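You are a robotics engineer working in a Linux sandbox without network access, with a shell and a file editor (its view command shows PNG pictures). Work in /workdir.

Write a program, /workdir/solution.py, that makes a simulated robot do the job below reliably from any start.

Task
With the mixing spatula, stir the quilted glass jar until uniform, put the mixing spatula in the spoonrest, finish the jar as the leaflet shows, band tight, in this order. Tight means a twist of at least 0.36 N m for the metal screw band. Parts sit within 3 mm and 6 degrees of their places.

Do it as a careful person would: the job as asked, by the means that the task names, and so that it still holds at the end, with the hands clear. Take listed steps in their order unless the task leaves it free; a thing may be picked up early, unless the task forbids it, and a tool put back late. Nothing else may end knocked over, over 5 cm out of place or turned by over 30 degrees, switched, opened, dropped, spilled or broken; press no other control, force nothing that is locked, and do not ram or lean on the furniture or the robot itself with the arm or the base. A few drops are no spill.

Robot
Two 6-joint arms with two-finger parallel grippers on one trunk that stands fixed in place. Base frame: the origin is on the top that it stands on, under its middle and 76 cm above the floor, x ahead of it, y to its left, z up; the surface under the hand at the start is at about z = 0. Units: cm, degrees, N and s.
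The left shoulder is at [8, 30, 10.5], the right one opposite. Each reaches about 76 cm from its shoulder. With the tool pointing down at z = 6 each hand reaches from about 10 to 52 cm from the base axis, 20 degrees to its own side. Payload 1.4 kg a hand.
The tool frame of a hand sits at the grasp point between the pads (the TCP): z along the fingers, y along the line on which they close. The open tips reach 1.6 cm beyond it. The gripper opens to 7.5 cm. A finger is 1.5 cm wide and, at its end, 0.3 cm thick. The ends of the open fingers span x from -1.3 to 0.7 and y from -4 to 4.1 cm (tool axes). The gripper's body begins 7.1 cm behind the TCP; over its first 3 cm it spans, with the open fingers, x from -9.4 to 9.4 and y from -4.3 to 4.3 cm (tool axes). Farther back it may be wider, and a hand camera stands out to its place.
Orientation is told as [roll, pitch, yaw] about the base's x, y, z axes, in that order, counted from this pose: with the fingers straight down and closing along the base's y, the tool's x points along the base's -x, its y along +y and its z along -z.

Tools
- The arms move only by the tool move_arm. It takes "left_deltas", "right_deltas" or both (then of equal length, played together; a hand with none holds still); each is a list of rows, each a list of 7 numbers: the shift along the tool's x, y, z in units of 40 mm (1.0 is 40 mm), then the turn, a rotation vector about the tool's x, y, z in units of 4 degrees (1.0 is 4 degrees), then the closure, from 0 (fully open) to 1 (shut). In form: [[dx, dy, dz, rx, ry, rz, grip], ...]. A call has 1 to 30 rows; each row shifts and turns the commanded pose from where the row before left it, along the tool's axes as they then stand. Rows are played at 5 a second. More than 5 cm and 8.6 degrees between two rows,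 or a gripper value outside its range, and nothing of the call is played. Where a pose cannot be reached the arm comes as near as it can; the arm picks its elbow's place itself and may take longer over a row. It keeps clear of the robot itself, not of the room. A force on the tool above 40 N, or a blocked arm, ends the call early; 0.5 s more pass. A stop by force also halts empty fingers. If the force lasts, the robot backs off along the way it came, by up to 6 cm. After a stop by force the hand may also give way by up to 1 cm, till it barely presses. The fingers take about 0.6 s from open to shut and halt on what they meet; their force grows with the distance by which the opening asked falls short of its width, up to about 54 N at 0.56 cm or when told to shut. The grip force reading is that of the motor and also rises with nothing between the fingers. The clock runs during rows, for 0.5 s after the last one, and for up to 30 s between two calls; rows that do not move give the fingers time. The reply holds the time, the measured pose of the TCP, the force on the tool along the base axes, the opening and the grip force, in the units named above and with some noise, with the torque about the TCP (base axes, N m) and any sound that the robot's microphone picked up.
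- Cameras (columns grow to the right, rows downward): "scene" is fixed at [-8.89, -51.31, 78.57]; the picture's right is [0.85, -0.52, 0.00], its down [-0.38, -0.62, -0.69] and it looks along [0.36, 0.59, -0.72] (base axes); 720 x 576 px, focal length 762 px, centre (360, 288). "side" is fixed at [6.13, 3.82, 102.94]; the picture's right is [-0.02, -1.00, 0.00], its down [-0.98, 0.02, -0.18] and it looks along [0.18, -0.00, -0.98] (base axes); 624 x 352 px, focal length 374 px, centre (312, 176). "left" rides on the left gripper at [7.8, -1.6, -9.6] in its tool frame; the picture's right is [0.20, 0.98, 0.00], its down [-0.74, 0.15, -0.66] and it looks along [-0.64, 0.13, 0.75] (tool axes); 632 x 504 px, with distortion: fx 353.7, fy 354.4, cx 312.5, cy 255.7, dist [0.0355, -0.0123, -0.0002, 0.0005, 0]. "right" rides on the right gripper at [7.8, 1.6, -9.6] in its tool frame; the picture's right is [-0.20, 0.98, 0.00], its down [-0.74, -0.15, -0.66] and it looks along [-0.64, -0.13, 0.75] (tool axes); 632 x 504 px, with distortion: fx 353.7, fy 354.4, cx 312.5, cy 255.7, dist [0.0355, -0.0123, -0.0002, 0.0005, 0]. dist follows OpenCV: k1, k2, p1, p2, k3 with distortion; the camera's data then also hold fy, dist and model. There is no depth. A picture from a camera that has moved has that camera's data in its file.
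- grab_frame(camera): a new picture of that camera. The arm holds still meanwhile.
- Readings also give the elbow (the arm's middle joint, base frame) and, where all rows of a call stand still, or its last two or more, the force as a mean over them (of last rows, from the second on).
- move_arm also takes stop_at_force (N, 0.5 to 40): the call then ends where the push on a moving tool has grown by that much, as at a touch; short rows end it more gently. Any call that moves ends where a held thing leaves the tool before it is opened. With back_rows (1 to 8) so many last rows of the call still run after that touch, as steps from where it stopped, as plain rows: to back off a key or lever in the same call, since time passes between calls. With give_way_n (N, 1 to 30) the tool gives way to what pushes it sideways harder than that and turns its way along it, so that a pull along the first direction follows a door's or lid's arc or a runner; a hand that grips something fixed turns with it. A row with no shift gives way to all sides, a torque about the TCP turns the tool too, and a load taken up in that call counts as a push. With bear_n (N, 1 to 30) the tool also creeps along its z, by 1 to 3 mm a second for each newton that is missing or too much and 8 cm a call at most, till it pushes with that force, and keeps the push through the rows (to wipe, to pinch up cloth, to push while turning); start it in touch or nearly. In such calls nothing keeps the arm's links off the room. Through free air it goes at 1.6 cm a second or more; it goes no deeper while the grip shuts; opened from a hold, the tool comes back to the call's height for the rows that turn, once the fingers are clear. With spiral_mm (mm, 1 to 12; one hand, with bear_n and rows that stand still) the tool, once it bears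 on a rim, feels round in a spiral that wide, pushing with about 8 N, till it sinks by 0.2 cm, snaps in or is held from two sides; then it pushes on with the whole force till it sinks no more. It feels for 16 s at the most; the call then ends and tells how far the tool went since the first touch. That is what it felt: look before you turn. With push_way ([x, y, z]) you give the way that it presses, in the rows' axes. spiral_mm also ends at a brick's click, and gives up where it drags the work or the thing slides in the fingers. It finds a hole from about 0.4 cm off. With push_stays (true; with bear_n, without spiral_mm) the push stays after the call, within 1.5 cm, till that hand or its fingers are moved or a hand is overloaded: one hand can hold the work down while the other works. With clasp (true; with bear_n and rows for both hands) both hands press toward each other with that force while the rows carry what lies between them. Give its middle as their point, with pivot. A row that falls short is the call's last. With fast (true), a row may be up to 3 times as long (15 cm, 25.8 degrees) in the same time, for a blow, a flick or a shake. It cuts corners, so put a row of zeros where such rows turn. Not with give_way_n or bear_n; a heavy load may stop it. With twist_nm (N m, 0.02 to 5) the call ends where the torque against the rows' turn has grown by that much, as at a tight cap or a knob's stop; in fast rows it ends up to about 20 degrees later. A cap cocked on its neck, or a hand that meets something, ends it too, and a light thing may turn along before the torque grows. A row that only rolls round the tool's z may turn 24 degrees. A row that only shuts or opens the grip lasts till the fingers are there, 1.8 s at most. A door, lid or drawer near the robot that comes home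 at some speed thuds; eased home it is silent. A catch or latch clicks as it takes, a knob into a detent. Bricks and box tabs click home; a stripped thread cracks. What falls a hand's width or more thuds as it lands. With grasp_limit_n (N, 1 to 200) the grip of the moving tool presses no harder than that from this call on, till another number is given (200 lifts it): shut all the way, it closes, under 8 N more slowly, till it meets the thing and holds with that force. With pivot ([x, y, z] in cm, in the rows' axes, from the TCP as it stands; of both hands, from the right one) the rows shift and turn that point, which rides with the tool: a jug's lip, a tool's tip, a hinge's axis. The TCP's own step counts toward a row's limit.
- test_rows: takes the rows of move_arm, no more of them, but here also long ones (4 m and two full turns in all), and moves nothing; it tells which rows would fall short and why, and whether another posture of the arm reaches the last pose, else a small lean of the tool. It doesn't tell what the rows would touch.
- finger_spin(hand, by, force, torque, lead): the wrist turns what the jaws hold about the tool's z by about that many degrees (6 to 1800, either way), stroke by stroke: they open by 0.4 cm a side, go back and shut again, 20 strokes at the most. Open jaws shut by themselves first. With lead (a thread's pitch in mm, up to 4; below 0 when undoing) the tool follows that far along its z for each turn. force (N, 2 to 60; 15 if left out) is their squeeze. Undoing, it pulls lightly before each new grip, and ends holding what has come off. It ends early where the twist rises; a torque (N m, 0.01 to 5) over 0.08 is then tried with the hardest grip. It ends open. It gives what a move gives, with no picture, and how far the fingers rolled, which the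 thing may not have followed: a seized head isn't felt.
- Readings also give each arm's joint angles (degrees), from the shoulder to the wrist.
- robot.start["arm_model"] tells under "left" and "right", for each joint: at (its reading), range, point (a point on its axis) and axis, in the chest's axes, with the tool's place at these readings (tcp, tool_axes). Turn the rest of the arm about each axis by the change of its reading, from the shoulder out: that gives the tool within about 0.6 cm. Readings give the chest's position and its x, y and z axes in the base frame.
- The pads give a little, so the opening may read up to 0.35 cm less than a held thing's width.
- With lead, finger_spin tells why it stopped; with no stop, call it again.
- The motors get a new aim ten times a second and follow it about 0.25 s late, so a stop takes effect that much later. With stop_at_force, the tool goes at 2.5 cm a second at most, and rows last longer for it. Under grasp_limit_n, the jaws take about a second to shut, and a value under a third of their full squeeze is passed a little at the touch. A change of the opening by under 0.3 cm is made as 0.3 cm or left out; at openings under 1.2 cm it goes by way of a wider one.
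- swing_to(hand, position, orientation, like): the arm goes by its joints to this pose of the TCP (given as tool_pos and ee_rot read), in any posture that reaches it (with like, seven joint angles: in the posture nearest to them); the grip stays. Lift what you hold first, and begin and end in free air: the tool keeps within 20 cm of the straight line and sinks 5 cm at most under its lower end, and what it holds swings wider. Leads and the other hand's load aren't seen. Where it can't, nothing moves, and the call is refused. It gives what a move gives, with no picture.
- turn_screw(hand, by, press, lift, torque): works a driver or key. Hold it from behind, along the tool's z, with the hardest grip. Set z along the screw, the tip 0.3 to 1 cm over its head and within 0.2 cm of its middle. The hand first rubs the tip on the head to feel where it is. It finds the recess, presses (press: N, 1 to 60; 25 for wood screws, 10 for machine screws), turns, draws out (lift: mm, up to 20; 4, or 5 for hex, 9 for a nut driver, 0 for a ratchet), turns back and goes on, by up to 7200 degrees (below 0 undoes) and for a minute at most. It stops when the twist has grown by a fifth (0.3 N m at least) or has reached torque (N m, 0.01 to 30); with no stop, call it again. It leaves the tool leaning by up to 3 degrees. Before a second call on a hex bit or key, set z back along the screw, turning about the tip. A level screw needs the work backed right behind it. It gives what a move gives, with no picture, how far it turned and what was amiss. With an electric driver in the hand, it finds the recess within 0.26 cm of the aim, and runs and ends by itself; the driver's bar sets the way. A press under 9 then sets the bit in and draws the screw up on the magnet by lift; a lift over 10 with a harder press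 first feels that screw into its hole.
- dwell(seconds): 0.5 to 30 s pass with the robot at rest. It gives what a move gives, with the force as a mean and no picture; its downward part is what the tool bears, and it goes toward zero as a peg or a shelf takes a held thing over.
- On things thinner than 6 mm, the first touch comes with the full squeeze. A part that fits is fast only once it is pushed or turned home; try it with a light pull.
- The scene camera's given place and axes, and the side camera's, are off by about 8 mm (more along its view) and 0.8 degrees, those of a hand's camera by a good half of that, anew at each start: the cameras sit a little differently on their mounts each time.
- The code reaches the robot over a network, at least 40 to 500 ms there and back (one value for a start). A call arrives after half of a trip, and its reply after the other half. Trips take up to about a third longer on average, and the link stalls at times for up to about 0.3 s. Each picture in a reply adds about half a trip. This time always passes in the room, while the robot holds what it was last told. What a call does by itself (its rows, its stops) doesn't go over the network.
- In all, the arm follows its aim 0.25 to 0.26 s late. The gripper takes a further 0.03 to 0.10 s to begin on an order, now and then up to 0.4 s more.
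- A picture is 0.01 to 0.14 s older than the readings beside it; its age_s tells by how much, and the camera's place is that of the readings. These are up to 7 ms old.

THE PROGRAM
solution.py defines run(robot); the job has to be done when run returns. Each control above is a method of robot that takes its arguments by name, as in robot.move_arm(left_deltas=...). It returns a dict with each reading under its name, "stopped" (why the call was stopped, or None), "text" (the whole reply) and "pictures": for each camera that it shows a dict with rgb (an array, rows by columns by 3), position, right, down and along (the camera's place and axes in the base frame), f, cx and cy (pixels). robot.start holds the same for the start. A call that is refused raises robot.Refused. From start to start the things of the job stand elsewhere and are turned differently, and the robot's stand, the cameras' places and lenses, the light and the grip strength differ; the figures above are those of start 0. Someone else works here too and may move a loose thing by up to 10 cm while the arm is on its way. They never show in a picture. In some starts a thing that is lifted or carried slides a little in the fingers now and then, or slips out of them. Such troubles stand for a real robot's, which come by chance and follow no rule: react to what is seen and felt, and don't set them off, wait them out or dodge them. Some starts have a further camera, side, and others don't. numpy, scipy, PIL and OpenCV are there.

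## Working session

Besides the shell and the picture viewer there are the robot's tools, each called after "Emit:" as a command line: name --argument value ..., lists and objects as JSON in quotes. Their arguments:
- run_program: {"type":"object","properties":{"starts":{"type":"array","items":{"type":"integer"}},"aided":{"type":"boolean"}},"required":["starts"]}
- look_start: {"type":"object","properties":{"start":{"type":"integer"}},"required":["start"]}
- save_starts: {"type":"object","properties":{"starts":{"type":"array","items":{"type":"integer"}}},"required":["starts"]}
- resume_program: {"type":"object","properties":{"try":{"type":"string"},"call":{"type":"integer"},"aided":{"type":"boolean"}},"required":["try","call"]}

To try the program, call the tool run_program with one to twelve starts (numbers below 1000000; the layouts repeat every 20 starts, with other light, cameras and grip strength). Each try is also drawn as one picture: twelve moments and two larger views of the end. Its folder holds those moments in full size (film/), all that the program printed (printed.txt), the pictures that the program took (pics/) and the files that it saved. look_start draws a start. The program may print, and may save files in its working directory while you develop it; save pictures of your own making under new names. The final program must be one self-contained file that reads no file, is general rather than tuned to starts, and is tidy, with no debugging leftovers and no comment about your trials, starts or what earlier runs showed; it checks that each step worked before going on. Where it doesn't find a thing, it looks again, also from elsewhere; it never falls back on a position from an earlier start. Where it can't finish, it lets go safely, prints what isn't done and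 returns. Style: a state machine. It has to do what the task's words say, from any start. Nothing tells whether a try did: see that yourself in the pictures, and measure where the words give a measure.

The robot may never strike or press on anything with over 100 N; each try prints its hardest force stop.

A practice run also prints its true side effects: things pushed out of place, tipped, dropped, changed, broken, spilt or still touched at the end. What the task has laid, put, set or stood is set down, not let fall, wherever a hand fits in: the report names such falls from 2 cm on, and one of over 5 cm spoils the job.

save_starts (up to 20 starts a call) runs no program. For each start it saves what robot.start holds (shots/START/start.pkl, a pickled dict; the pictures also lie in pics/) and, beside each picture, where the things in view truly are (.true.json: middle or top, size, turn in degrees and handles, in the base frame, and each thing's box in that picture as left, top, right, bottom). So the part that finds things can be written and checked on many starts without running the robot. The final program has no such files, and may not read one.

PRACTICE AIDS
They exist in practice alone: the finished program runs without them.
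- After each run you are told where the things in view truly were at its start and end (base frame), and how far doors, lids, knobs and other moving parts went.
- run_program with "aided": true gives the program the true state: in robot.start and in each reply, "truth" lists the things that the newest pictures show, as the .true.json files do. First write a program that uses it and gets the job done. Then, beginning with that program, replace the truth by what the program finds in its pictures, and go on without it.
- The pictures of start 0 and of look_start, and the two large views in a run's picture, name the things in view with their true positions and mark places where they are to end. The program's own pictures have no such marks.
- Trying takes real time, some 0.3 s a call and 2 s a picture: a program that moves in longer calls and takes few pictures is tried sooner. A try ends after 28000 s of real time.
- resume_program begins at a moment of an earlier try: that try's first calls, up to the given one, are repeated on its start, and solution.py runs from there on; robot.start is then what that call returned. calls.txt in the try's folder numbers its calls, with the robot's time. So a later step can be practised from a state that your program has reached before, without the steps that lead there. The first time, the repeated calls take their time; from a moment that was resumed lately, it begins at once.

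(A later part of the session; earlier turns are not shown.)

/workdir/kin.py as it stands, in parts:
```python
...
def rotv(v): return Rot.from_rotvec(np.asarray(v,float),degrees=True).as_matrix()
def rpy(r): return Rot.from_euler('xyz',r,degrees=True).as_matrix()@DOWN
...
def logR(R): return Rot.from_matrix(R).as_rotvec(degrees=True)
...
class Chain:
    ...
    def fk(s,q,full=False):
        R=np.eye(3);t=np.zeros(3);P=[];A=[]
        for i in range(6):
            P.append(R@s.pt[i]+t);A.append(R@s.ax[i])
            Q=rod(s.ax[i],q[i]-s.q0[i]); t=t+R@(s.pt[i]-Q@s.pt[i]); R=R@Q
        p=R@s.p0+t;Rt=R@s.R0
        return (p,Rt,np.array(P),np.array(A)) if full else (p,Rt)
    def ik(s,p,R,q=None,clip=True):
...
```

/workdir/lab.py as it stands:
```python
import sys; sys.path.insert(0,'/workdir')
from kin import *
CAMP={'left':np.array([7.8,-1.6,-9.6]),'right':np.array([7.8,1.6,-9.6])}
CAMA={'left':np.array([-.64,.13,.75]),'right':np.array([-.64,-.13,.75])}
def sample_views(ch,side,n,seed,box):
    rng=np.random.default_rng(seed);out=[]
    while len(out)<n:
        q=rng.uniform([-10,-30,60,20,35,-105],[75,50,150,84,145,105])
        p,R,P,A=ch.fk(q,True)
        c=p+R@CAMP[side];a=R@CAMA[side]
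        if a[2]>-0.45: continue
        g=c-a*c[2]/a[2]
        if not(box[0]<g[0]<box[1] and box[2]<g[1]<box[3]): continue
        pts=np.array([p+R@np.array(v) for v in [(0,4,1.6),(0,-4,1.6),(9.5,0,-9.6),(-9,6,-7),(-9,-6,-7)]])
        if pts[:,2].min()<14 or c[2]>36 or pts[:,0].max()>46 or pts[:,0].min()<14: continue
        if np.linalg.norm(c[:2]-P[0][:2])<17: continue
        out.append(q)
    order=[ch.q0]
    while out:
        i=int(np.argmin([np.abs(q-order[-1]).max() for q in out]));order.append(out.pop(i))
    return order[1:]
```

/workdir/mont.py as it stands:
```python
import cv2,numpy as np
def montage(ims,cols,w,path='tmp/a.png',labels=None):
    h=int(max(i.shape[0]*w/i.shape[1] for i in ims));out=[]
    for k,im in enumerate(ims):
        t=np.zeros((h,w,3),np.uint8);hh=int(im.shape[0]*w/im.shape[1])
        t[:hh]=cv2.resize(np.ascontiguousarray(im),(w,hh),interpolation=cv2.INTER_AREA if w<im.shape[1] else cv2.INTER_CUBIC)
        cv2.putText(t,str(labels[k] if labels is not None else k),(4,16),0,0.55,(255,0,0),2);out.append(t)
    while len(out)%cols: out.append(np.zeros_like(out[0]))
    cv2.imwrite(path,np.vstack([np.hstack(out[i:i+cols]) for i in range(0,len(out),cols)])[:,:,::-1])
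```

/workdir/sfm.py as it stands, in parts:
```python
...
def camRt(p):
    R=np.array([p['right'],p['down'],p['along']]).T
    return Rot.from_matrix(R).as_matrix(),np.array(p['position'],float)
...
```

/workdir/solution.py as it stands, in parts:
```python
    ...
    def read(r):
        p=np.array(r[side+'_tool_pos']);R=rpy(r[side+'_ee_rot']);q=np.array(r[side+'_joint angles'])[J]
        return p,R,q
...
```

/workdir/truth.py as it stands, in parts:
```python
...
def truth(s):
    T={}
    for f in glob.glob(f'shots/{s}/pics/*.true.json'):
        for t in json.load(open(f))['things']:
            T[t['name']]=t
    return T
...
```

```bash
cd /workdir && mkdir -p src && cat > src/a_geom.py <<'E'
"""Stir a sugar scrub, then close and dress its jar as the leaflet shows.

Units are cm, degrees, N and N m. A pose is a 4 x 4 matrix in the base frame.
"""
import itertools

import cv2
import numpy as np
from scipy import ndimage
from scipy.optimize import least_squares
from scipy.spatial.transform import Rotation

X, Y, Z = np.eye(3)
DOWN = np.diag([-1.0, 1.0, -1.0])


class StepFailed(Exception):
    """A step did not work; the state machine may try it again."""


# ---------------------------------------------------------------- geometry

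def unit(v):
    v = np.asarray(v, float)
    return v / np.maximum(np.linalg.norm(v, axis=-1, keepdims=True), 1e-12)


def turn(vector):
    """Rotation matrix of a rotation vector."""
    return cv2.Rodrigues(np.radians(np.asarray(vector, float)))[0]


def turn_vector(matrix):
    return Rotation.from_matrix(matrix[:3, :3]).as_rotvec(degrees=True)


def pose(position=(0, 0, 0), rotation=np.eye(3)):
    result = np.eye(4)
    result[:3, :3], result[:3, 3] = rotation, position
    return result


def inverse(frame):
    return pose(-frame[:3, :3].T @ frame[:3, 3], frame[:3, :3].T)


def apply(frame, points):
    return np.asarray(points, float) @ frame[:3, :3].T + frame[:3, 3]


def shifted(frame, shift):
    return pose(frame[:3, 3] + shift, frame[:3, :3])


def level(position, yaw=0.0):
    """Pose of a thing that stands upright."""
    return pose(position, turn(yaw * Z))


def hand_turn(yaw, lean=0.0):
    """Tool rotation: fingers down, leant forward by lean, then turned by yaw."""
    return turn(yaw * Z) @ turn(-lean * Y) @ DOWN


def heading(v):
    return np.degrees(np.arctan2(v[1], v[0]))


def direction(yaw):
    return turn(yaw * Z) @ X


def wrap(angle):
    return (angle + 180) % 360 - 180


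def tilt_of(frame):
    return np.degrees(np.arccos(np.clip(frame[2, 2], -1, 1)))


def gap(a, b):
    """Distance and angle between two poses."""
    return (np.linalg.norm(a[:3, 3] - b[:3, 3]),
            np.linalg.norm(turn_vector(a[:3, :3].T @ b[:3, :3])))


def blend(a, b, share):
    twist = turn_vector(a[:3, :3].T @ b[:3, :3])
    return pose(a[:3, 3] + share * (b[:3, 3] - a[:3, 3]), a[:3, :3] @ turn(share * twist))


E
cat > src/b_arm.py <<'E'
# ---------------------------------------------------------------- the robot

JOINTS = [0, 1, 3, 4, 5, 6]          # the readings also list a joint that cannot move
FULL_OPENING = 7.5
FRICTION = np.array([0.28, 0.62, 0.42, 0.42, 0.48, 0.45])   # how far a joint trails its aim
FLEX = np.array([0, 0.04, 0.04, 0.45, 0.6, 0.6])            # sag per N m of weight
PLAY = np.array([0.13, 0.025, 0.01, 0.01, 0.03, 0.035])     # slack behind each motor
LINK_MASSES = np.array([0, 1.4, 1.0, 0.46, 0.35, 0.6])
HAND_CENTRE = (-3.4, 0, -10)
FINGERTIPS = np.array([[0.4, -4.0, 1.64], [0.4, 4.0, 1.64]])


class Chain:
    """Kinematics of one arm."""

    def __init__(self, start, side):
        model = start["arm_model"][side]
        chest = pose(start["chest position"], np.array(start["chest axes"]).T)
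        self.home = np.array(model["at"])[JOINTS]
        self.low, self.high = np.array(model["range"])[JOINTS].T
        self.points = apply(chest, np.array(model["point"])[JOINTS])
        self.axes = unit(np.array(model["axis"])[JOINTS] @ chest[:3, :3].T)
        axes = Rotation.from_matrix(chest[:3, :3] @ np.array(model["tool_axes"]).T).as_matrix()
        self.tool = pose(apply(chest, model["tcp"]), axes)

    def frames(self, joints):
        """Tool pose, and a point on and the direction of each joint's axis."""
        rotation, shift = np.eye(3), np.zeros(3)
        points, axes = [], []
        for point, axis, angle in zip(self.points, self.axes, joints - self.home):
            points.append(rotation @ point + shift)
            axes.append(rotation @ axis)
            rotation = rotation @ turn(axis * angle)
            shift = points[-1] - rotation @ point
        return pose(shift, rotation) @ self.tool, np.array(points), np.array(axes)

    def forward(self, joints):
        return self.frames(joints)[0]

    def solve(self, goal, seed):
        """Joint angles near seed for a tool pose, whatever their limits, or None."""
        joints = np.array(seed, float)
        for _ in range(60):
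            tool, points, axes = self.frames(joints)
            twist = cv2.Rodrigues(goal[:3, :3] @ tool[:3, :3].T)[0].ravel()
            error = np.r_[goal[:3, 3] - tool[:3, 3], 15 * twist]
            if np.linalg.norm(error) < 1e-3:
                return joints
            jacobian = np.vstack([np.cross(axes, tool[:3, 3] - points).T, 15 * axes.T])
            step = np.degrees(np.linalg.solve(jacobian.T @ jacobian + 0.1 * np.eye(6),
                                              jacobian.T @ error))
            joints += step * min(1, 20 / np.abs(step).max())
        return None

    def margin(self, joints):
        """Distance to the nearest joint limit."""
        if joints is None:
            return -np.inf
        return np.minimum(joints - self.low, self.high - joints).min()

    def sag(self, joints):
        """How far the links' weight bends each joint beyond its reading."""
        tool, points, axes = self.frames(joints)
        centres = np.vstack([(points[:4] + points[1:5]) / 2, points[5], apply(tool, HAND_CENTRE)])
        weights = np.outer(LINK_MASSES, -0.0981 * Z)
        torques = [np.cross(centres[j:] - points[j], weights[j:]).sum(0) @ axes[j]
                   for j in range(6)]
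        return FLEX * torques


class View:
    """A picture with the pose of its camera."""

    def __init__(self, picture, camera):
        self.rgb = np.ascontiguousarray(picture["rgb"], np.uint8)
        self.grey = cv2.cvtColor(self.rgb, cv2.COLOR_RGB2GRAY)
        self.focal = np.array([picture["f"], picture.get("fy", picture["f"])], float)
        self.centre = np.array([picture["cx"], picture["cy"]], float)
        self.distortion = np.array(picture.get("dist", np.zeros(5)), float)
        self.camera = camera
        self.joints = self.tool = self.opening = None

    def project(self, points):
        local = apply(inverse(self.camera), points)
        xy = np.clip(local[..., :2] / np.maximum(local[..., 2:], 0.01), -30, 30)
        r2 = np.minimum((xy * xy).sum(-1, keepdims=True), 2)
        k1, k2 = self.distortion[:2]
        return xy * (1 + k1 * r2 + k2 * r2 * r2) * self.focal + self.centre

    def local_rays(self, pixels):
        """Unit directions of pixels in the camera's own axes."""
        raw = (np.asarray(pixels, float).reshape(-1, 1, 2) - self.centre) / self.focal
        xy = cv2.undistortPoints(raw, np.eye(3), self.distortion).reshape(-1, 2)
        return unit(np.c_[xy, np.ones(len(xy))])


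def stated_camera(picture):
    axes = np.array([picture["right"], picture["down"], picture["along"]], float).T
    return pose(picture["position"], Rotation.from_matrix(axes).as_matrix())


E
cat > src/c_calib.py <<'E'
# ---------------------------------------------------------------- calibration

def fingertip_pixels(views, mount):
    """Where the open fingertips show; the rest blurs away in the mean of the views."""
    mean = np.mean([view.grey / np.percentile(view.grey, 75) for view in views], 0)
    local = apply(inverse(mount), FINGERTIPS)
    found = []
    for guess in local[:, :2] / local[:, 2:] * views[0].focal + views[0].centre:
        left, top = (guess - (75, 65)).astype(int)
        patch = cv2.resize(mean[top:top + 170, left:left + 150], None, fx=4, fy=4,
                           interpolation=cv2.INTER_CUBIC)
        dark = patch < 0.55 * np.percentile(patch, 5) + 0.45 * np.percentile(patch, 70)
        dark = cv2.morphologyEx(dark.astype(np.uint8), cv2.MORPH_OPEN, np.ones((5, 5), np.uint8))
        _, labels, stats, _ = cv2.connectedComponentsWithStats(dark)
        rows, columns = np.nonzero(labels == 1 + stats[1:, cv2.CC_STAT_AREA].argmax())
        end = rows < rows.min() + 12
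        found.append((np.array([columns[end].mean(), rows[end].mean()]) - 1.5) / 4 + (left, top))
    return np.array(found)


def matched_rays(views):
    """Features seen in two views: both views' numbers and both rays."""
    sift = cv2.SIFT_create(1800, contrastThreshold=0.015, enable_precise_upscale=True)
    features = []
    for view in views:
        keys, codes = sift.detectAndCompute(view.grey, None)
        if len(keys) < 10:
            features.append(None)
            continue
        features.append((view.local_rays([key.pt for key in keys]),
                         np.sqrt(codes / codes.sum(1, keepdims=True)),
                         np.array([key.size for key in keys])))
    matches = []
    for a, b in itertools.combinations(range(len(views)), 2):
        if features[a] is None or features[b] is None:
            continue
        (rays_a, codes_a, sizes_a), (rays_b, codes_b, sizes_b) = features[a], features[b]
        likeness = codes_a @ codes_b.T
        i, j = np.arange(len(codes_a)), likeness.argmax(1)
        best, mutual = likeness[i, j], likeness.argmax(0)[j] == i
        likeness[i, j] = -1
        keep = mutual & (1 - best < 0.6 * (1 - likeness.max(1)))
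        keep &= np.linalg.norm(rays_a - rays_b[j], axis=1) > 0.02
        blur = np.maximum(1, (sizes_a + sizes_b[j]) / 8)
        matches.append(np.c_[np.full(len(i), a), np.full(len(i), b), rays_a, rays_b[j], blur][keep])
    matches = np.vstack(matches)
    return (matches[:, 0].astype(int), matches[:, 1].astype(int),
            matches[:, 2:5], matches[:, 5:8], matches[:, 8])


def calibrate(arms, views_of):
    """Find each arm's joint offsets and camera mount from its own pictures.

    They are right when the rays to a feature meet from all views, and the
    fingertips show where the camera should see them.
    """
    views = [view for arm in arms for view in views_of[arm]]
    owners = [k for k, arm in enumerate(arms) for _ in views_of[arm]]
    first, second, rays_a, rays_b, blur = matched_rays(views)
    tips = [views_of[arm][0].local_rays(fingertip_pixels(views_of[arm], arm.stated_mount))
            for arm in arms]
    focal = views[0].focal[0]
    spread = np.r_[np.tile([0.4, 0.6, 0.6, 3, 3, 3, 0.6, 0.6, 0.6, 0.6, 0.6, 0.6], len(arms)),
                   np.tile([0.03, 0.03, 0.03, 0.07, 0.07, 0.07], len(views))]

    def unpack(x):
        per_arm, per_view = x[:12 * len(arms)].reshape(-1, 12), x[12 * len(arms):].reshape(-1, 6)
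        mounts = [arm.stated_mount @ pose(v[6:9], turn(v[9:])) for arm, v in zip(arms, per_arm)]
        return per_arm[:, :6], mounts, per_view

    def cameras(x):
        offsets, mounts, jitters = unpack(x)
        return np.array([arms[k].chain.forward(view.joints + offsets[k]) @ mounts[k]
                         @ pose(jitter[:3], turn(jitter[3:]))
                         for k, view, jitter in zip(owners, views, jitters)])

    def misses(x):
        frames = cameras(x)
        a = np.einsum("nij,nj->ni", frames[first, :3, :3], rays_a)
        b = np.einsum("nij,nj->ni", frames[second, :3, :3], rays_b)
        base = unit(frames[second, :3, 3] - frames[first, :3, 3])
        across_a, across_b = np.cross(base, a), np.cross(base, b)
        scale = np.sqrt((across_a ** 2).sum(1) + (across_b ** 2).sum(1))
        tip_misses = [unit(apply(inverse(mount), FINGERTIPS)) - seen
                      for mount, seen in zip(unpack(x)[1], tips)]
        return focal * np.r_[(across_a * b).sum(1) / scale / blur, np.ravel(tip_misses)]

    x = np.zeros(len(spread))
    for tolerance in (30, 15, 8, 4, 2, 1, 0.7, 0.5):
        miss = misses(x)
        jacobian = np.array([(misses(x + 0.01 * step) - miss) / 0.01 for step in np.diag(spread)]).T
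        step = np.zeros(len(x))
        for _ in range(6):
            weight = 1 / (1 + ((miss + jacobian @ step) / tolerance) ** 2) ** 2 / 0.3 ** 2
            weight[len(first):] = 1 / (0.5 ** 2 + (miss + jacobian @ step)[len(first):] ** 2 / 9)
            step = -np.linalg.solve(jacobian.T * weight @ jacobian + np.eye(len(x)),
                                    jacobian.T @ (weight * miss) + x / spread)
        x += step * spread
    agreeing = np.abs(misses(x)[:len(first)]) < 0.7
    offsets, mounts, _ = unpack(x)
    for k, arm in enumerate(arms):
        own = (np.array(owners)[first] == k) & (np.array(owners)[second] == k)
        arm.offsets, arm.mount, arm.support = offsets[k], mounts[k], (agreeing & own).sum()
    for k, view, camera in zip(owners, views, cameras(x)):
        view.camera, view.tool = camera, camera @ inverse(mounts[k])
    return misses(x)[len(first):]


E
cat > t_calib.py <<'E'
import pickle,time,sys
exec(''.join(open(f'src/{n}.py').read() for n in('a_geom','b_arm','c_calib')))
np.set_printoptions(precision=2,suppress=True,linewidth=170)
class A: pass
for run in ['003_start0','003_start8','003_start13']:
    P=pickle.load(open(f'runs/{run}/data.pkl','rb'));arms=[];V={}
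    for side in('left','right'):
        a=A();a.chain=Chain(P['start'],side);a.stated_mount=inverse(a.chain.tool)@stated_camera(P['start']['pictures'][side]);arms.append(a);V[a]=[];prev=a.chain.home
        for d in P['data']:
            if d['side']!=side: continue
            r=d['r'];q=a.chain.solve(pose(r[side+'_tool_pos'],Rotation.from_euler('xyz',r[side+'_ee_rot'],degrees=True).as_matrix()@DOWN),np.array(r[side+'_joint angles'])[JOINTS])
            v=View(d['pic'],None);v.joints=q+a.chain.sag(q)-PLAY*np.sign(q-prev);prev=q;V[a].append(v)
    rng=np.random.default_rng(0)
    for k in range(4):
        t=time.time();tm=calibrate(arms,{a:[V[a][i] for i in rng.choice(len(V[a]),12,replace=False)] for a in arms})
        out=[]
        for a,T in zip(arms,(pose([31,5,12],hand_turn(-45)),pose([31,0,8],hand_turn(50)))):
            q=a.chain.solve(T,a.chain.home);T2=a.chain.forward(q+a.offsets);out+=[a.support,T2[:3,3]-T[:3,3],turn_vector(T2@inverse(T))]
        print(run,round(time.time()-t),*out,np.abs(tm).max().round(1))
    print(arms[0].offsets,arms[1].offsets)
E
python3 t_calib.py
```

```text
003_start0 11 3932 [ 0.13  0.23 -0.27] [ 2.31 -1.03 -1.28] 1720 [ 0.15  0.37 -0.36] [-0.9  -1.62  2.62] 1.5
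003_start0 11 3824 [ 0.23  0.23 -0.44] [ 2.39 -1.01 -1.16] 2114 [ 0.08  0.47 -0.42] [-1.07 -1.52  2.37] 1.1
003_start0 11 2839 [ 0.32  0.36 -0.25] [ 2.32 -0.98 -1.02] 2988 [ 0.1   0.43 -0.24] [-1.01 -1.78  2.98] 1.8
003_start0 11 3031 [ 0.25  0.19 -0.52] [ 2.35 -1.03 -0.82] 2208 [ 0.17  0.41 -0.54] [-0.94 -1.69  2.47] 2.0
[ 0.64  0.98 -0.08  0.05  2.38 -0.16] [ 1.13  0.71  0.02 -1.09  1.89 -1.34]
003_start8 10 3014 [-0.24 -0.14 -0.15] [ 0.53 -0.33 -0.75] 2334 [-0.22 -0.67 -0.11] [-2.38 -0.09 -3.08] 0.3
003_start8 11 3109 [-0.24 -0.15 -0.14] [ 0.6  -0.43 -0.95] 2174 [-0.28 -0.62 -0.03] [-2.39 -0.08 -3.32] 1.2
003_start8 11 2336 [-0.15 -0.07 -0.13] [ 0.66 -0.25 -0.72] 3487 [-0.17 -0.71 -0.05] [-2.14 -0.47 -2.  ] 2.9
003_start8 10 2443 [-0.19 -0.13 -0.09] [ 0.68 -0.21 -0.48] 2195 [-0.19 -0.65 -0.13] [-2.26 -0.26 -2.75] 0.5
[ 0.64  0.22 -0.06  0.17  0.62  0.17] [-0.02  0.1   0.43  1.07  1.61  2.75]
003_start13 10 3192 [-0.2  -1.74 -0.31] [-1.91 -1.37 -1.58] 1362 [ 0.15 -1.95 -0.51] [-1.81  3.88 -3.28] 0.6
003_start13 11 3161 [-0.21 -1.67 -0.26] [-1.93 -1.43 -1.75] 1443 [ 0.15 -1.89 -0.39] [-1.9   4.   -3.26] 0.9
003_start13 11 2414 [-0.3  -1.67 -0.26] [-1.87 -1.3  -1.48] 2495 [ 0.1  -1.85 -0.47] [-1.87  3.79 -3.14] 1.4
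003_start13 12 2489 [-0.31 -1.74 -0.11] [-1.88 -1.35 -1.56] 1520 [ 0.11 -1.92 -0.36] [-1.86  4.   -3.25] 1.2
[ 2.08  0.2  -0.41 -2.09 -0.32  0.52] [-2.83  0.78  0.4   2.85 -1.8   0.36]
```

```bash
cd /workdir && sed -i 's/np.tile(\[0.4, 0.6, 0.6, 3, 3, 3,/np.tile([3, 1, 1, 3, 3, 3,/' src/c_calib.py && cat > t_calib.py <<'E'
import pickle,time,sys
exec(''.join(open(f'src/{n}.py').read() for n in('a_geom','b_arm','c_calib')))
np.set_printoptions(precision=2,suppress=True,linewidth=200)
class A: pass
def vs_truth(views,name,r,z):
    obs=[(v,t) for v in views for t in v.truth if t['name']==name and 'box' in t]
    if len(obs)<3: return None
    c=np.array(obs[0][1]['centre']);a=np.radians(np.arange(0,360,3));ring=np.c_[r*np.cos(a),r*np.sin(a),0*a]
    def res(x):
        o=[]
        for v,t in obs:
            uv=v.project(ring+x);o+=list(np.r_[uv.min(0),uv.max(0)]-t['box']+[-x3,-x3,x3,x3]+np.array([.5]*4))
        return o
    x3=.5
    f=least_squares(res,c,loss='cauchy',f_scale=1);return f.x-np.r_[c[:2],z]
for run in ['003_start0','003_start8','003_start13']:
    P=pickle.load(open(f'runs/{run}/data.pkl','rb'));arms=[];V={}
    for side in('left','right'):
        a=A();a.chain=Chain(P['start'],side);a.stated_mount=inverse(a.chain.tool)@stated_camera(P['start']['pictures'][side]);arms.append(a);V[a]=[];prev=a.chain.home
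        for d in P['data']:
            if d['side']!=side: continue
            r=d['r'];q=a.chain.solve(pose(r[side+'_tool_pos'],Rotation.from_euler('xyz',r[side+'_ee_rot'],degrees=True).as_matrix()@DOWN),np.array(r[side+'_joint angles'])[JOINTS])
            v=View(d['pic'],None);v.joints=q+a.chain.sag(q)-PLAY*np.sign(q-prev);prev=q;V[a].append(v);v.truth=d['truth']
    if run=='003_start0': print(str(V[arms[0]][0].truth)[:400])
    rng=np.random.default_rng(0)
    for k in range(4):
        W={a:[V[a][i] for i in rng.choice(len(V[a]),12 if k else 24,replace=False)] for a in arms}
        t=time.time();tm=calibrate(arms,W)
        out=[]
        for a,T in zip(arms,(pose([31,5,12],hand_turn(-45)),pose([31,0,8],hand_turn(50)))):
            q=a.chain.solve(T,a.chain.home);T2=a.chain.forward(q+a.offsets);out+=[a.support,T2[:3,3]-T[:3,3],turn_vector(T2@inverse(T))]
        try: e=vs_truth(W[arms[0]],'round scrub label',2.4,3.93)
        except Exception as ex: e=ex
        print(run,*out,np.abs(tm).max().round(1),e)
    print(arms[0].offsets,arms[1].offsets)
E
python3 t_calib.py
```

```text
[{'name': 'mixing spatula', 'centre': [16.3, -14.1, 0.3], 'size': [17.5, 2.1, 0.5], 'yaw': -16.0, 'tilt': 0, 'foot_top_z': [0.0, 0.5]}, {'name': 'quilted glass jar', 'centre': [31.1, 5.1, 5.1], 'size': [6.6, 6.6, 10.1], 'yaw': -90.0, 'tilt': 0, 'foot_top_z': [0.0, 10.1]}, {'name': 'spoonrest inside', 'top': [42.0, -7.5, 0.4], 'size': [20.0, 6.0], 'yaw': -90.0}, {'name': 'flat metal lid', 'centre':
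003_start0 12497 [ 0.23  0.22 -0.36] [ 2.36 -0.93 -0.5 ] 9692 [ 0.16  0.41 -0.35] [-0.93 -1.68  2.54] 2.1 None
003_start0 3487 [ 0.24  0.29 -0.44] [ 2.22 -1.06 -1.01] 2357 [ 0.1   0.42 -0.32] [-0.99 -1.62  2.5 ] 1.4 None
003_start0 2500 [ 0.19  0.26 -0.37] [ 2.44 -0.9  -0.91] 2073 [ 0.12  0.44 -0.41] [-0.89 -1.72  2.54] 1.8 None
003_start0 2616 [ 0.31  0.22 -0.53] [ 2.27 -1.13 -0.84] 1295 [ 0.17  0.45 -0.42] [-0.99 -1.7   2.49] 1.1 None
[ 0.55  0.9   0.02 -0.11  2.4  -0.27] [ 1.19  0.84 -0.46 -0.71  1.94 -1.31]
003_start8 9854 [-0.2  -0.11 -0.12] [ 0.65 -0.23 -0.75] 11630 [-0.23 -0.64 -0.12] [-2.33 -0.2  -2.91] 0.4 None
003_start8 2846 [-0.19 -0.15 -0.16] [ 0.58 -0.39 -1.01] 3123 [-0.2  -0.63 -0.08] [-2.4  -0.08 -3.08] 0.5 None
003_start8 1875 [-0.19 -0.09 -0.04] [ 0.61 -0.42 -1.01] 2223 [-0.19 -0.66 -0.05] [-2.29 -0.25 -2.84] 1.0 None
003_start8 2061 [-0.24 -0.18 -0.21] [ 0.71 -0.24 -0.52] 1563 [-0.24 -0.67 -0.22] [-2.29 -0.18 -3.03] 1.0 None
[ 0.76  0.2   0.23 -0.09  0.67  0.24] [-0.04  0.07  0.7   0.92  1.57  3.01]
003_start13 10349 [-0.29 -1.72 -0.11] [-1.84 -1.22 -1.14] 7244 [ 0.12 -1.95 -0.35] [-1.82  3.79 -2.89] 1.1 None
003_start13 2982 [-0.29 -1.74 -0.04] [-1.9  -1.28 -1.61] 1932 [ 0.16 -1.95 -0.26] [-1.71  3.86 -3.29] 0.6 None
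003_start13 2146 [-0.28 -1.72 -0.16] [-1.85 -1.32 -1.23] 1241 [ 0.12 -1.96 -0.36] [-1.92  4.03 -3.  ] 0.4 None
003_start13 1910 [-0.23 -1.64 -0.15] [-1.89 -1.2  -1.8 ] 1027 [ 0.07 -1.91 -0.45] [-1.71  3.8  -3.27] 1.0 None
[ 1.87  0.26 -0.39 -2.06 -0.45  0.07] [-2.78  0.44  1.1   2.24 -1.75  0.44]
```

```bash
cd /workdir && cat > design.py <<'E'
from sfm import *
from lab import *
np.set_printoptions(precision=2,suppress=True,linewidth=200)
S=pickle.load(open('runs/003_start8/sfm.pkl','rb'))
cnt=np.bincount(S['pi'][S['e']<1],minlength=len(S['X']));X=S['X'][cnt>=5];cnt=cnt[cnt>=5]
k=(X[:,0]>48)&(X[:,1]>-10)&(X[:,1]<26)&(X[:,2]>1)&(X[:,0]<70);P=X[k]
for t in(3,1,.5,.3):
    c=np.linalg.lstsq(np.c_[P[:,1:],np.ones(len(P))],P[:,0],rcond=None)[0];P=P[np.abs(np.c_[P[:,1:],np.ones(len(P))]@c-P[:,0])<t]
print('leaflet x=',c,P.min(0),P.max(0),len(X))
X=X[np.argsort(-cnt)[:700:4]]
st=pickle.load(open('shots/8/start.pkl','rb'))
for side,box,cov,work in(('left',(22,50,0,36),(14,50,-2,38),[([31,5,12],-45),([46,22,6],0),([28,25,2],0)]),('right',(18,50,-24,15),(6,48,-26,12),[([31,5,8],50),([20,-15,2],30)])):
    ch=Chain(st,side);Rc,tc=camRt(st['pictures'][side]);MR=ch.R0.T@Rc;Mt=ch.R0.T@(tc-ch.p0);mask=S['masks'][side]
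    rng=np.random.default_rng(0);C=[]
    while len(C)<500:
        q=np.round(rng.uniform([-5,-30,60,20,40,-100],[90,50,150,82,140,100])/5)*5
        p,R,P,A=ch.fk(q,True);c=p+R@Mt;a=R@CAMA[side]
        if a[2]>-0.45: continue
        g=c-a*c[2]/a[2]
        if not(box[0]<g[0]<box[1] and box[2]<g[1]<box[3]): continue
        pts=np.array([p+R@np.array(v) for v in [(0,4,1.6),(0,-4,1.6),(9.5,0,-9.6),(-9,6,-7),(-9,-6,-7)]])
        if pts[:,2].min()<16 or c[2]>36 or pts[:,0].max()>45 or pts[:,0].min()<12: continue
        if np.linalg.norm(c[:2]-P[0][:2])<17 or (pts[:,1]*(1 if side=='left' else -1)).min()<-6: continue
        C.append(q)
    G=np.array([[x,y,1] for x in range(cov[0],cov[1]+1,2) for y in range(cov[2],cov[3]+1,2)],float)
    def cam(q,x):
        p,R=ch.fk(q+x[:6]);return R@rotv(x[9:])@MR,p+R@(Mt+x[6:9])
    def proj(R,t,P):
        L=(P-t)@R;uv=354*L[:,:2]/np.maximum(L[:,2:],.01)+[312,255];ok=(L[:,2]>5)&(uv[:,0]>8)&(uv[:,0]<624)&(uv[:,1]>8)&(uv[:,1]<496)
        ok[ok]=mask[uv[ok,1].astype(int),uv[ok,0].astype(int)]>0;return uv,ok
    info=[]
    for q in C:
        R,t=cam(q,np.zeros(12));uv,ok=proj(R,t,X)
        Jx=np.stack([(proj(*cam(q,e*.01),X)[0]-uv)/.01 for e in np.eye(12)],-1)*ok[:,None,None]/1.5
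        JX=np.stack([(proj(R,t,X+e*.01)[0]-uv)/.01 for e in np.eye(3)],-1)*ok[:,None,None]/1.5
        d=t-G;seen=proj(R,t,G)[1]&(d[:,2]/np.linalg.norm(d,axis=1)>.65)
        info.append((np.einsum('nki,nkj->ij',Jx,Jx),np.einsum('nki,nkj->nij',Jx,JX),np.einsum('nki,nkj->nij',JX,JX),seen*1.))
    Jw=[]
    for p,yaw in work:
        q,_=ch.ik(np.array(p,float),rpy([0,0,yaw]));R0,t0=cam(q,np.zeros(12));p0,Rt=ch.fk(q)
        Jw.append(np.array([np.r_[ch.fk(q+e[:6]*.01)[0]-p0,logR(ch.fk(q+e[:6]*.01)[1]@Rt.T)*.3,e[6:9]*.01]/.01 for e in np.eye(12)]).T)
    Jw=np.vstack(Jw);pr=np.diag(1/np.array([.05,1,1,3,3,.1]+[.6]*6)**2)
    def cost(ix):
        U,W,V,s=[sum(info[i][k] for i in ix) for k in range(4)]
        H=U-np.einsum('nij,njk,nlk->il',W,np.linalg.inv(V+1e-3*np.eye(3)),W,optimize=True)+pr
        a=np.sqrt(np.trace(Jw@np.linalg.solve(H,Jw.T))/len(work));b=np.mean(0.55**s)
        return a+b*1.5,a,b,np.percentile(s,[0,5,25,50])
    ix=list(rng.choice(len(C),12))
    for rep in range(3):
        for k in range(12): ix[k]=min((i for i in range(len(C)) if all(np.abs(C[i]-C[j]).max()>15 for j in ix[:k]+ix[k+1:])),key=lambda i:cost(ix[:k]+[i]+ix[k+1:])[0])
    print(side,cost(ix))
    Q=sorted([C[i] for i in ix],key=lambda q:q[5]);prev=np.array([0,0,90,70,90,0.])
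    for q in Q:
        zmin=min(min((ch.fk(u)[0]+ch.fk(u)[1]@np.array(v))[2] for v in [(0,4,1.6),(0,-4,1.6),(9.5,0,-9.6)]) for u in np.linspace(prev,q,15));prev=q
        R,t=cam(q,np.zeros(12));print(tuple(int(v) for v in q),t,(t-R[:,2]*t[2]/R[2,2])[:2],round(zmin,1),proj(R,t,X)[1].sum())
E
time python3 design.py
```

```text
leaflet x= [ 0.    0.58 48.77] [49.31 -9.92  1.02] [62.44 25.72 23.57] 487
left (np.float64(0.12335385704888878), np.float64(0.09718763830907823), np.float64(0.01744414582654037), array([3., 5., 6., 8.]))
(40, -5, 95, 80, 115, -100) [35.09 24.01 34.51] [33.78 11.87] 16.7 52
(80, -25, 125, 75, 140, -95) [21.75 16.91 33.6 ] [28.08 12.36] 20.3 39
(25, -25, 110, 80, 115, -95) [26.77 35.88 34.17] [33.42 21.42] 20.0 78
(-5, -30, 110, 75, 90, -90) [21.31 43.61 29.81] [44.77 14.94] 18.6 83
(40, 0, 110, 80, 135, -80) [31.86 25.56 30.85] [35.58 26.54] 16.7 49
(-5, -10, 115, 75, 45, 50) [23.06 19.16 31.01] [33.65 15.99] 9.6 49
(5, -20, 100, 75, 65, 60) [20.36 15.42 35.45] [48.27 24.37] 16.2 90
(0, -25, 120, 80, 45, 80) [21.6  16.38 34.64] [23.96 13.99] 20.2 26
(45, -5, 90, 80, 75, 85) [15.39  1.24 34.51] [31.74  8.87] 20.2 48
(10, 10, 85, 80, 65, 90) [36.96 10.32 31.98] [36.88 19.26] 18.0 55
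(40, -15, 95, 75, 95, 95) [19.54  3.8  33.38] [44.89 25.01] 18.0 77
(25, -15, 120, 30, 70, 100) [27.57  5.15 31.1 ] [49.03  8.37] 17.1 76
right (np.float64(0.13273248498280216), np.float64(0.10514188155413118), np.float64(0.018393735619113994), array([2., 5., 6., 8.]))
(55, 10, 75, 80, 105, -100) [ 36.64 -10.23  34.17] [28.09  7.93] 17.2 59
(50, -10, 115, 55, 125, -100) [ 32.99 -19.83  30.47] [37.9  -8.56] 16.6 72
(75, -5, 105, 75, 135, -95) [25.58 -9.79 34.83] [29.52 -4.85] 16.6 42
(-5, -30, 110, 75, 90, -90) [ 21.3  -43.66  29.79] [ 44.79 -15.  ] 18.5 78
(60, -15, 105, 80, 120, -75) [ 25.73 -22.58  33.55] [30.07 -5.04] 18.5 86
(15, 15, 90, 80, 40, 65) [31.76 -9.68 32.96] [32.43 -3.74] 13.1 36
(5, -30, 110, 80, 60, 70) [ 16.67 -15.03  35.68] [ 34.29 -21.03] 18.6 38
(10, -20, 125, 35, 40, 75) [ 21.99 -13.72  31.86] [49.23 -2.05] 18.8 87
(40, 0, 90, 80, 65, 80) [17.95 -1.46 34.45] [28.5  -5.73] 18.8 33
(-5, -15, 115, 70, 40, 85) [ 28.41 -18.6   35.39] [ 32.31 -13.24] 20.0 32
(25, -25, 120, 65, 50, 85) [16.38 -9.74 33.97] [25.19 -6.24] 19.1 36
(20, 0, 110, 70, 45, 90) [28.35 -7.37 30.5 ] [23.64 -6.52] 17.0 12
real	0m45.877s
user	0m45.896s
sys	0m0.064s
```

```bash
cd /workdir && cat >> src/b_arm.py <<'E'
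class Arm:
    """One arm, steered in true (calibrated) poses, with its joints' friction fed forward."""

    def __init__(self, rig, side):
        start = rig.robot.start
        self.rig, self.side = rig, side
        self.chain = Chain(start, side)
        self.base = self.chain.points[0]
        self.stated_mount = inverse(self.chain.tool) @ stated_camera(start["pictures"][side])
        self.mount, self.offsets, self.support = self.stated_mount, np.zeros(6), 0
        self.joints = self.goal = self.chain.home      # read and wanted joint angles
        self.lead = np.zeros(6)                        # the motors' aim is goal + lead
        self.slack = np.zeros(6)
        self.aim_known = False
        self.closure = 0.0
        self.note(start)

    def note(self, reply):
        """Take in the readings of a reply."""
        def reading(name):
            return np.array(reply[f"{self.side}_{name}"], float)

        rotation = Rotation.from_euler("xyz", reading("ee_rot"), degrees=True).as_matrix() @ DOWN
        coarse = reading("joint angles")[JOINTS]
        fine = self.chain.solve(pose(reading("tool_pos"), rotation), coarse)
        joints = coarse if fine is None else fine
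        self.slack = np.clip(self.slack + joints - self.joints, -PLAY, PLAY)
        self.joints = joints
        self.force = reading("mean force" if f"{self.side}_mean force" in reply else "wrist_force")
        self.torque = reading("wrist_torque")
        self.opening = float(reading("grip_width"))

    def true_pose(self, joints):
        return self.chain.forward(joints + self.chain.sag(joints) + self.offsets)

    @property
    def pose(self):
        return self.true_pose(self.joints - self.slack)

    @property
    def target(self):
        return self.true_pose(self.goal)

    def joints_for(self, tool, seed=None):
        """Readings at which the hand truly has this pose, or None."""
        if seed is None:
            swivel = heading(tool[:3, 3] - self.base) * self.chain.axes[0, 2]
            seed = np.array([swivel, 15, 90, 55, 90, 0])
        joints = self.chain.solve(tool, seed + self.offsets)
        if joints is None:
            return None
        joints[5] = wrap(joints[5])
        return joints - self.offsets - self.chain.sag(joints)

    def margin(self, *tools):
        """Least room to a joint limit over a run of poses."""
        least, joints = np.inf, None
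        for tool in tools:
            joints = self.joints_for(tool, joints)
            least = min(least, self.chain.margin(joints))
        return least

    def anchor(self):
        """Give the motors an aim that is known again: where the arm stands."""
        joints = np.clip(self.joints, self.chain.low + 1, self.chain.high - 1)
        tool = self.chain.forward(joints)
        angles = Rotation.from_matrix(tool[:3, :3] @ DOWN).as_euler("xyz", degrees=True)
        try:
            self.rig.call("swing_to", hand=self.side, position=tool[:3, 3].tolist(),
                          orientation=angles.tolist(), like=np.insert(joints, 2, 0).tolist())
            self.aim_known = True
        except self.rig.robot.Refused:
            self.aim_known = False
        self.goal, self.lead = joints, np.zeros(6)

    def play(self, path, still=0, **options):
        """Run through joint angles, one row each, then stand for some rows."""
        if not self.aim_known:
            self.anchor()
        path = list(path) + [path[-1] if len(path) else self.goal] * still
        for first in range(0, len(path), 30):
            rows = []
            for goal in path[first:first + 30]:
                lead = self.lead + 5 * (goal - self.goal)
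                reach = FRICTION + PLAY
                lead = np.clip(lead, np.minimum(self.lead, -reach), np.maximum(self.lead, reach))
                self.slack = np.clip(self.slack + goal - self.goal, -PLAY, PLAY)
                self.joints = self.joints + goal - self.goal
                rows.append(self.row(goal, lead))
            self.send(rows, **options)

    def row(self, goal, lead):
        before = self.chain.forward(self.goal + self.lead)
        aim = np.clip(goal + lead, self.chain.low + 0.3, self.chain.high - 0.3)
        self.goal, self.lead = goal, aim - goal
        step = inverse(before) @ self.chain.forward(aim)
        return [*(step[:3, 3] / 4).tolist(), *(turn_vector(step) / 4).tolist(), self.closure]

    def send(self, rows, **options):
        try:
            reply = self.rig.call("move_arm", **{f"{self.side}_deltas": rows}, **options)
        except self.rig.robot.Refused as refusal:
            self.anchor()
            raise StepFailed(f"a move of the {self.side} arm was refused: {refusal}")
        if reply["stopped"] or any("out of reach" in key for key in reply):
            self.anchor()
            raise StepFailed(f"the {self.side} arm stopped: {reply['stopped'] or 'out of reach'}")

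    def swing(self, *postures, pace=1.0, still=0):
        """Go through postures on straight lines in joint space."""
        path, last = [], self.goal
        for posture in np.array(postures, float):
            samples = [self.chain.forward(q) for q in np.linspace(last, posture, 9)]
            length, angle = 8 * np.max([gap(a, b) for a, b in zip(samples, samples[1:])], 0)
            count = int(max(length / 2.8, angle / 6, np.abs(posture - last).max() / 8) / pace) + 1
            path += list(np.linspace(last, posture, count + 1)[1:])
            last = posture
        self.play(path, still)

    def follow(self, tools, still=0):
        """Run through tool poses, one row each."""
        path, joints = [], self.goal
        for tool in tools:
            joints = self.joints_for(tool, joints)
            if self.chain.margin(joints) < 0:
                raise StepFailed(f"the {self.side} hand cannot reach {tool[:3, 3].round(1)}")
            path.append(joints)
        self.play(path, still)

    def move(self, *tools, speed=10.0, still=0):
        """Go through tool poses on straight lines, at speed cm a second."""
        path, last = [], self.target
        for tool in tools:
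            length, angle = gap(last, tool)
            count = int(max(5 * length / speed, angle / min(6, 2 + speed / 2))) + 1
            path += [blend(last, tool, (k + 1) / count) for k in range(count)]
            last = tool
        self.follow(path, still)

    def shift(self, by, speed=6.0, still=0):
        self.move(shifted(self.target, by), speed=speed, still=still)

    def settle(self, within=0.06, point=(0, 0, 1), tries=6):
        """Nudge the joints out of their friction till a point of the tool is on target."""
        for _ in range(tries):
            miss = np.linalg.norm(apply(self.pose, point) - apply(self.target, point))
            if miss < within and gap(self.pose, self.target)[1] < 0.6:
                return
            error = self.goal + self.slack - self.joints
            way = np.sign(error) * (np.abs(error) > (0.04, 0.05, 0.05, 0.08, 0.1, 0.2))
            reverse = way * (self.lead + error) < 0.3 * FRICTION
            lead = np.where(reverse, 0.75 * way * FRICTION, self.lead + 0.8 * error + 0.02 * way)
            lead = np.clip(np.where(way == 0, self.lead, lead), -FRICTION - 0.7, FRICTION + 0.7)
            self.send([self.row(self.goal, lead)])

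    def open(self, width=FULL_OPENING):
        self.closure = float(np.clip(1 - width / FULL_OPENING, 0, 1))
        self.play([], still=2)

    def shut(self, force):
        self.closure = 1.0
        self.play([], still=4, grasp_limit_n=force)

    def look(self):
        picture = self.rig.robot.grab_frame(camera=self.side)["pictures"][self.side]
        view = View(picture, self.pose @ self.mount)
        view.tool, view.opening = self.pose, self.opening
        view.joints = self.joints - self.slack + self.chain.sag(self.joints)
        return view


class Rig:
    """The robot with its two arms."""

    def __init__(self, robot):
        self.robot = robot
        self.left, self.right = Arm(self, "left"), Arm(self, "right")

    def call(self, name, **arguments):
        reply = getattr(self.robot, name)(**arguments)
        self.left.note(reply)
        self.right.note(reply)
        return reply


E
cat > dev.py <<'E'
"""dev harness: loads src/*.py into module 'core'"""
import sys,types,glob,pickle,os,time,traceback
sys.path.insert(0,'/workdir')
core=types.ModuleType('core');sys.modules['core']=core
for f in sorted(glob.glob('/workdir/src/*.py')): exec(compile(open(f).read(),f,'exec'),core.__dict__)
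from core import *
from mont import montage
np.set_printoptions(precision=2,suppress=True,linewidth=220)
_log=None
def log(*a):
    global _log
    if _log is None: _log=open('log.txt','a')
    print(*[round(float(x),2) if isinstance(x,(float,np.floating)) else x for x in a],file=_log,flush=True)
core.log=log
STD=('stopped','text','t','truth','pictures','chest position','chest axes','taken')
class Proxy:
    def __init__(s,robot,n=0): s.r=robot;s.n=n;s.start=robot.start;s.Refused=robot.Refused;s.truth={};s.take(robot.start);s.t=0;s.hook=None
    def take(s,rep):
        for t in rep.get('truth') or []: s.truth[t['name']]=t
    def __getattr__(s,name):
        if name.startswith('__'): raise AttributeError(name)
        def f(**kw):
            s.n+=1
            try: rep=getattr(s.r,name)(**kw)
            except s.Refused as e: log('#',s.n,name,'REFUSED',e);raise
            s.take(rep);s.t=rep.get('t',s.t);s.last=rep
            ex={k:v for k,v in rep.items() if k not in STD and not k.startswith(('left_','right_')) and 'joints allow' not in k}
            if ex or rep['stopped']: log('#',s.n,name,rep['stopped'] or '',ex)
            if s.hook: s.hook(name,kw,rep)
            return rep
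        return f
    def T(s,key):
        t=[v for k,v in s.truth.items() if key in k][0];return t
    def say(s,*keys): return ' | '.join(f"{k} {s.T(k).get('centre')} y{s.T(k)['yaw']} t{s.T(k).get('tilt')}" for k in keys)
def save(name,rig,**extra):
    r=rig.robot;rig.robot=None
    pickle.dump(dict(rig=rig,n=r.n,truth=r.truth,**extra),open(name+'.pkl','wb'));rig.robot=r
    log('saved',name,'call',r.n);print('saved',name,'call',r.n)
def load(path,robot=None):
    d=pickle.load(open(f'/workdir/runs/{path}.pkl','rb'))
    if robot is not None:
        p=Proxy(robot,d['n']);p.truth={**d['truth'],**p.truth};d['rig'].robot=p
    return d
def fixed(robot,cam='scene'):
    p=robot.grab_frame(camera=cam)['pictures'][cam];return View(p,stated_camera(p))
SURVEY={'left':[(0,-10,95,75,90,-30),(-5,-30,110,75,90,-90),(25,-25,110,80,115,-95),(40,0,110,80,135,-80),(40,-5,95,80,115,-100),(80,-25,125,75,140,-95),(35,-20,105,82,90,0),(-5,-10,115,75,45,50),(0,-25,120,80,45,80),(5,-20,100,75,65,60),(10,10,85,80,65,90),(25,-15,120,30,70,100),(45,-5,90,80,75,85),(40,-15,95,75,95,95)],
'right':[(0,-10,95,75,90,-30),(-5,-30,110,75,90,-90),(50,-10,115,55,125,-100),(55,10,75,80,105,-100),(75,-5,105,75,135,-95),(60,-15,105,80,120,-75),(35,-20,105,82,90,0),(40,0,90,80,65,80),(15,15,90,80,40,65),(20,0,110,70,45,90),(-5,-15,115,70,40,85),(10,-20,125,35,40,75),(25,-25,120,65,50,85),(5,-30,110,80,60,70)]}
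PARK=(0,-20,105,70,90,0)
E
cat > solution.py <<'E'
import sys; sys.path.insert(0,'/workdir')
from dev import *
def run(robot):
    robot=Proxy(robot);rig=Rig(robot);V={}
    for arm in (rig.left,rig.right):
        arm.anchor();V[arm]=[]
        arm.swing((0,15,70,80,90,0))
        for q in SURVEY[arm.side]:
            arm.swing(q,still=2);V[arm].append(arm.look())
        arm.swing(PARK)
    tm=calibrate([rig.left,rig.right],V)
    for arm in V: log(arm.support,arm.offsets,(inverse(arm.stated_mount)@arm.mount)[:3,3])
    log(tm)
    save('cal',rig,views=V[rig.left]+V[rig.right])
    rng=np.random.default_rng(0)
    for arm,yaw in((rig.left,-50),(rig.right,50)):
        arm.swing(arm.joints_for(pose([17,0,16],hand_turn(yaw))))
        for k in range(8):
            arm.move(pose(np.array([17,0,6])+rng.uniform(-1.5,1.5,3),hand_turn(yaw+rng.uniform(-8,8),rng.uniform(0,10))),speed=5)
            e=[gap(arm.pose,arm.target)[0]]
            for i in range(6): arm.settle(0.04,tries=1);e.append(gap(arm.pose,arm.target)[0])
            log(np.array(e),gap(arm.pose,arm.target)[1])
        for op,lean in((7.5,0),(0,0),(0,-15),(0,20),(0,40)):
            arm.open(op);arm.move(pose([18,0,2.6],hand_turn(yaw,lean)));arm.shift([0,0,-1.7],speed=1.5,still=3)
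            log(arm.side,op,lean,arm.pose[:3,3],arm.force);arm.shift([0,0,3])
        arm.move(pose([17,0,16],hand_turn(yaw)));arm.swing(PARK)
E
```

```text
(no output)
```

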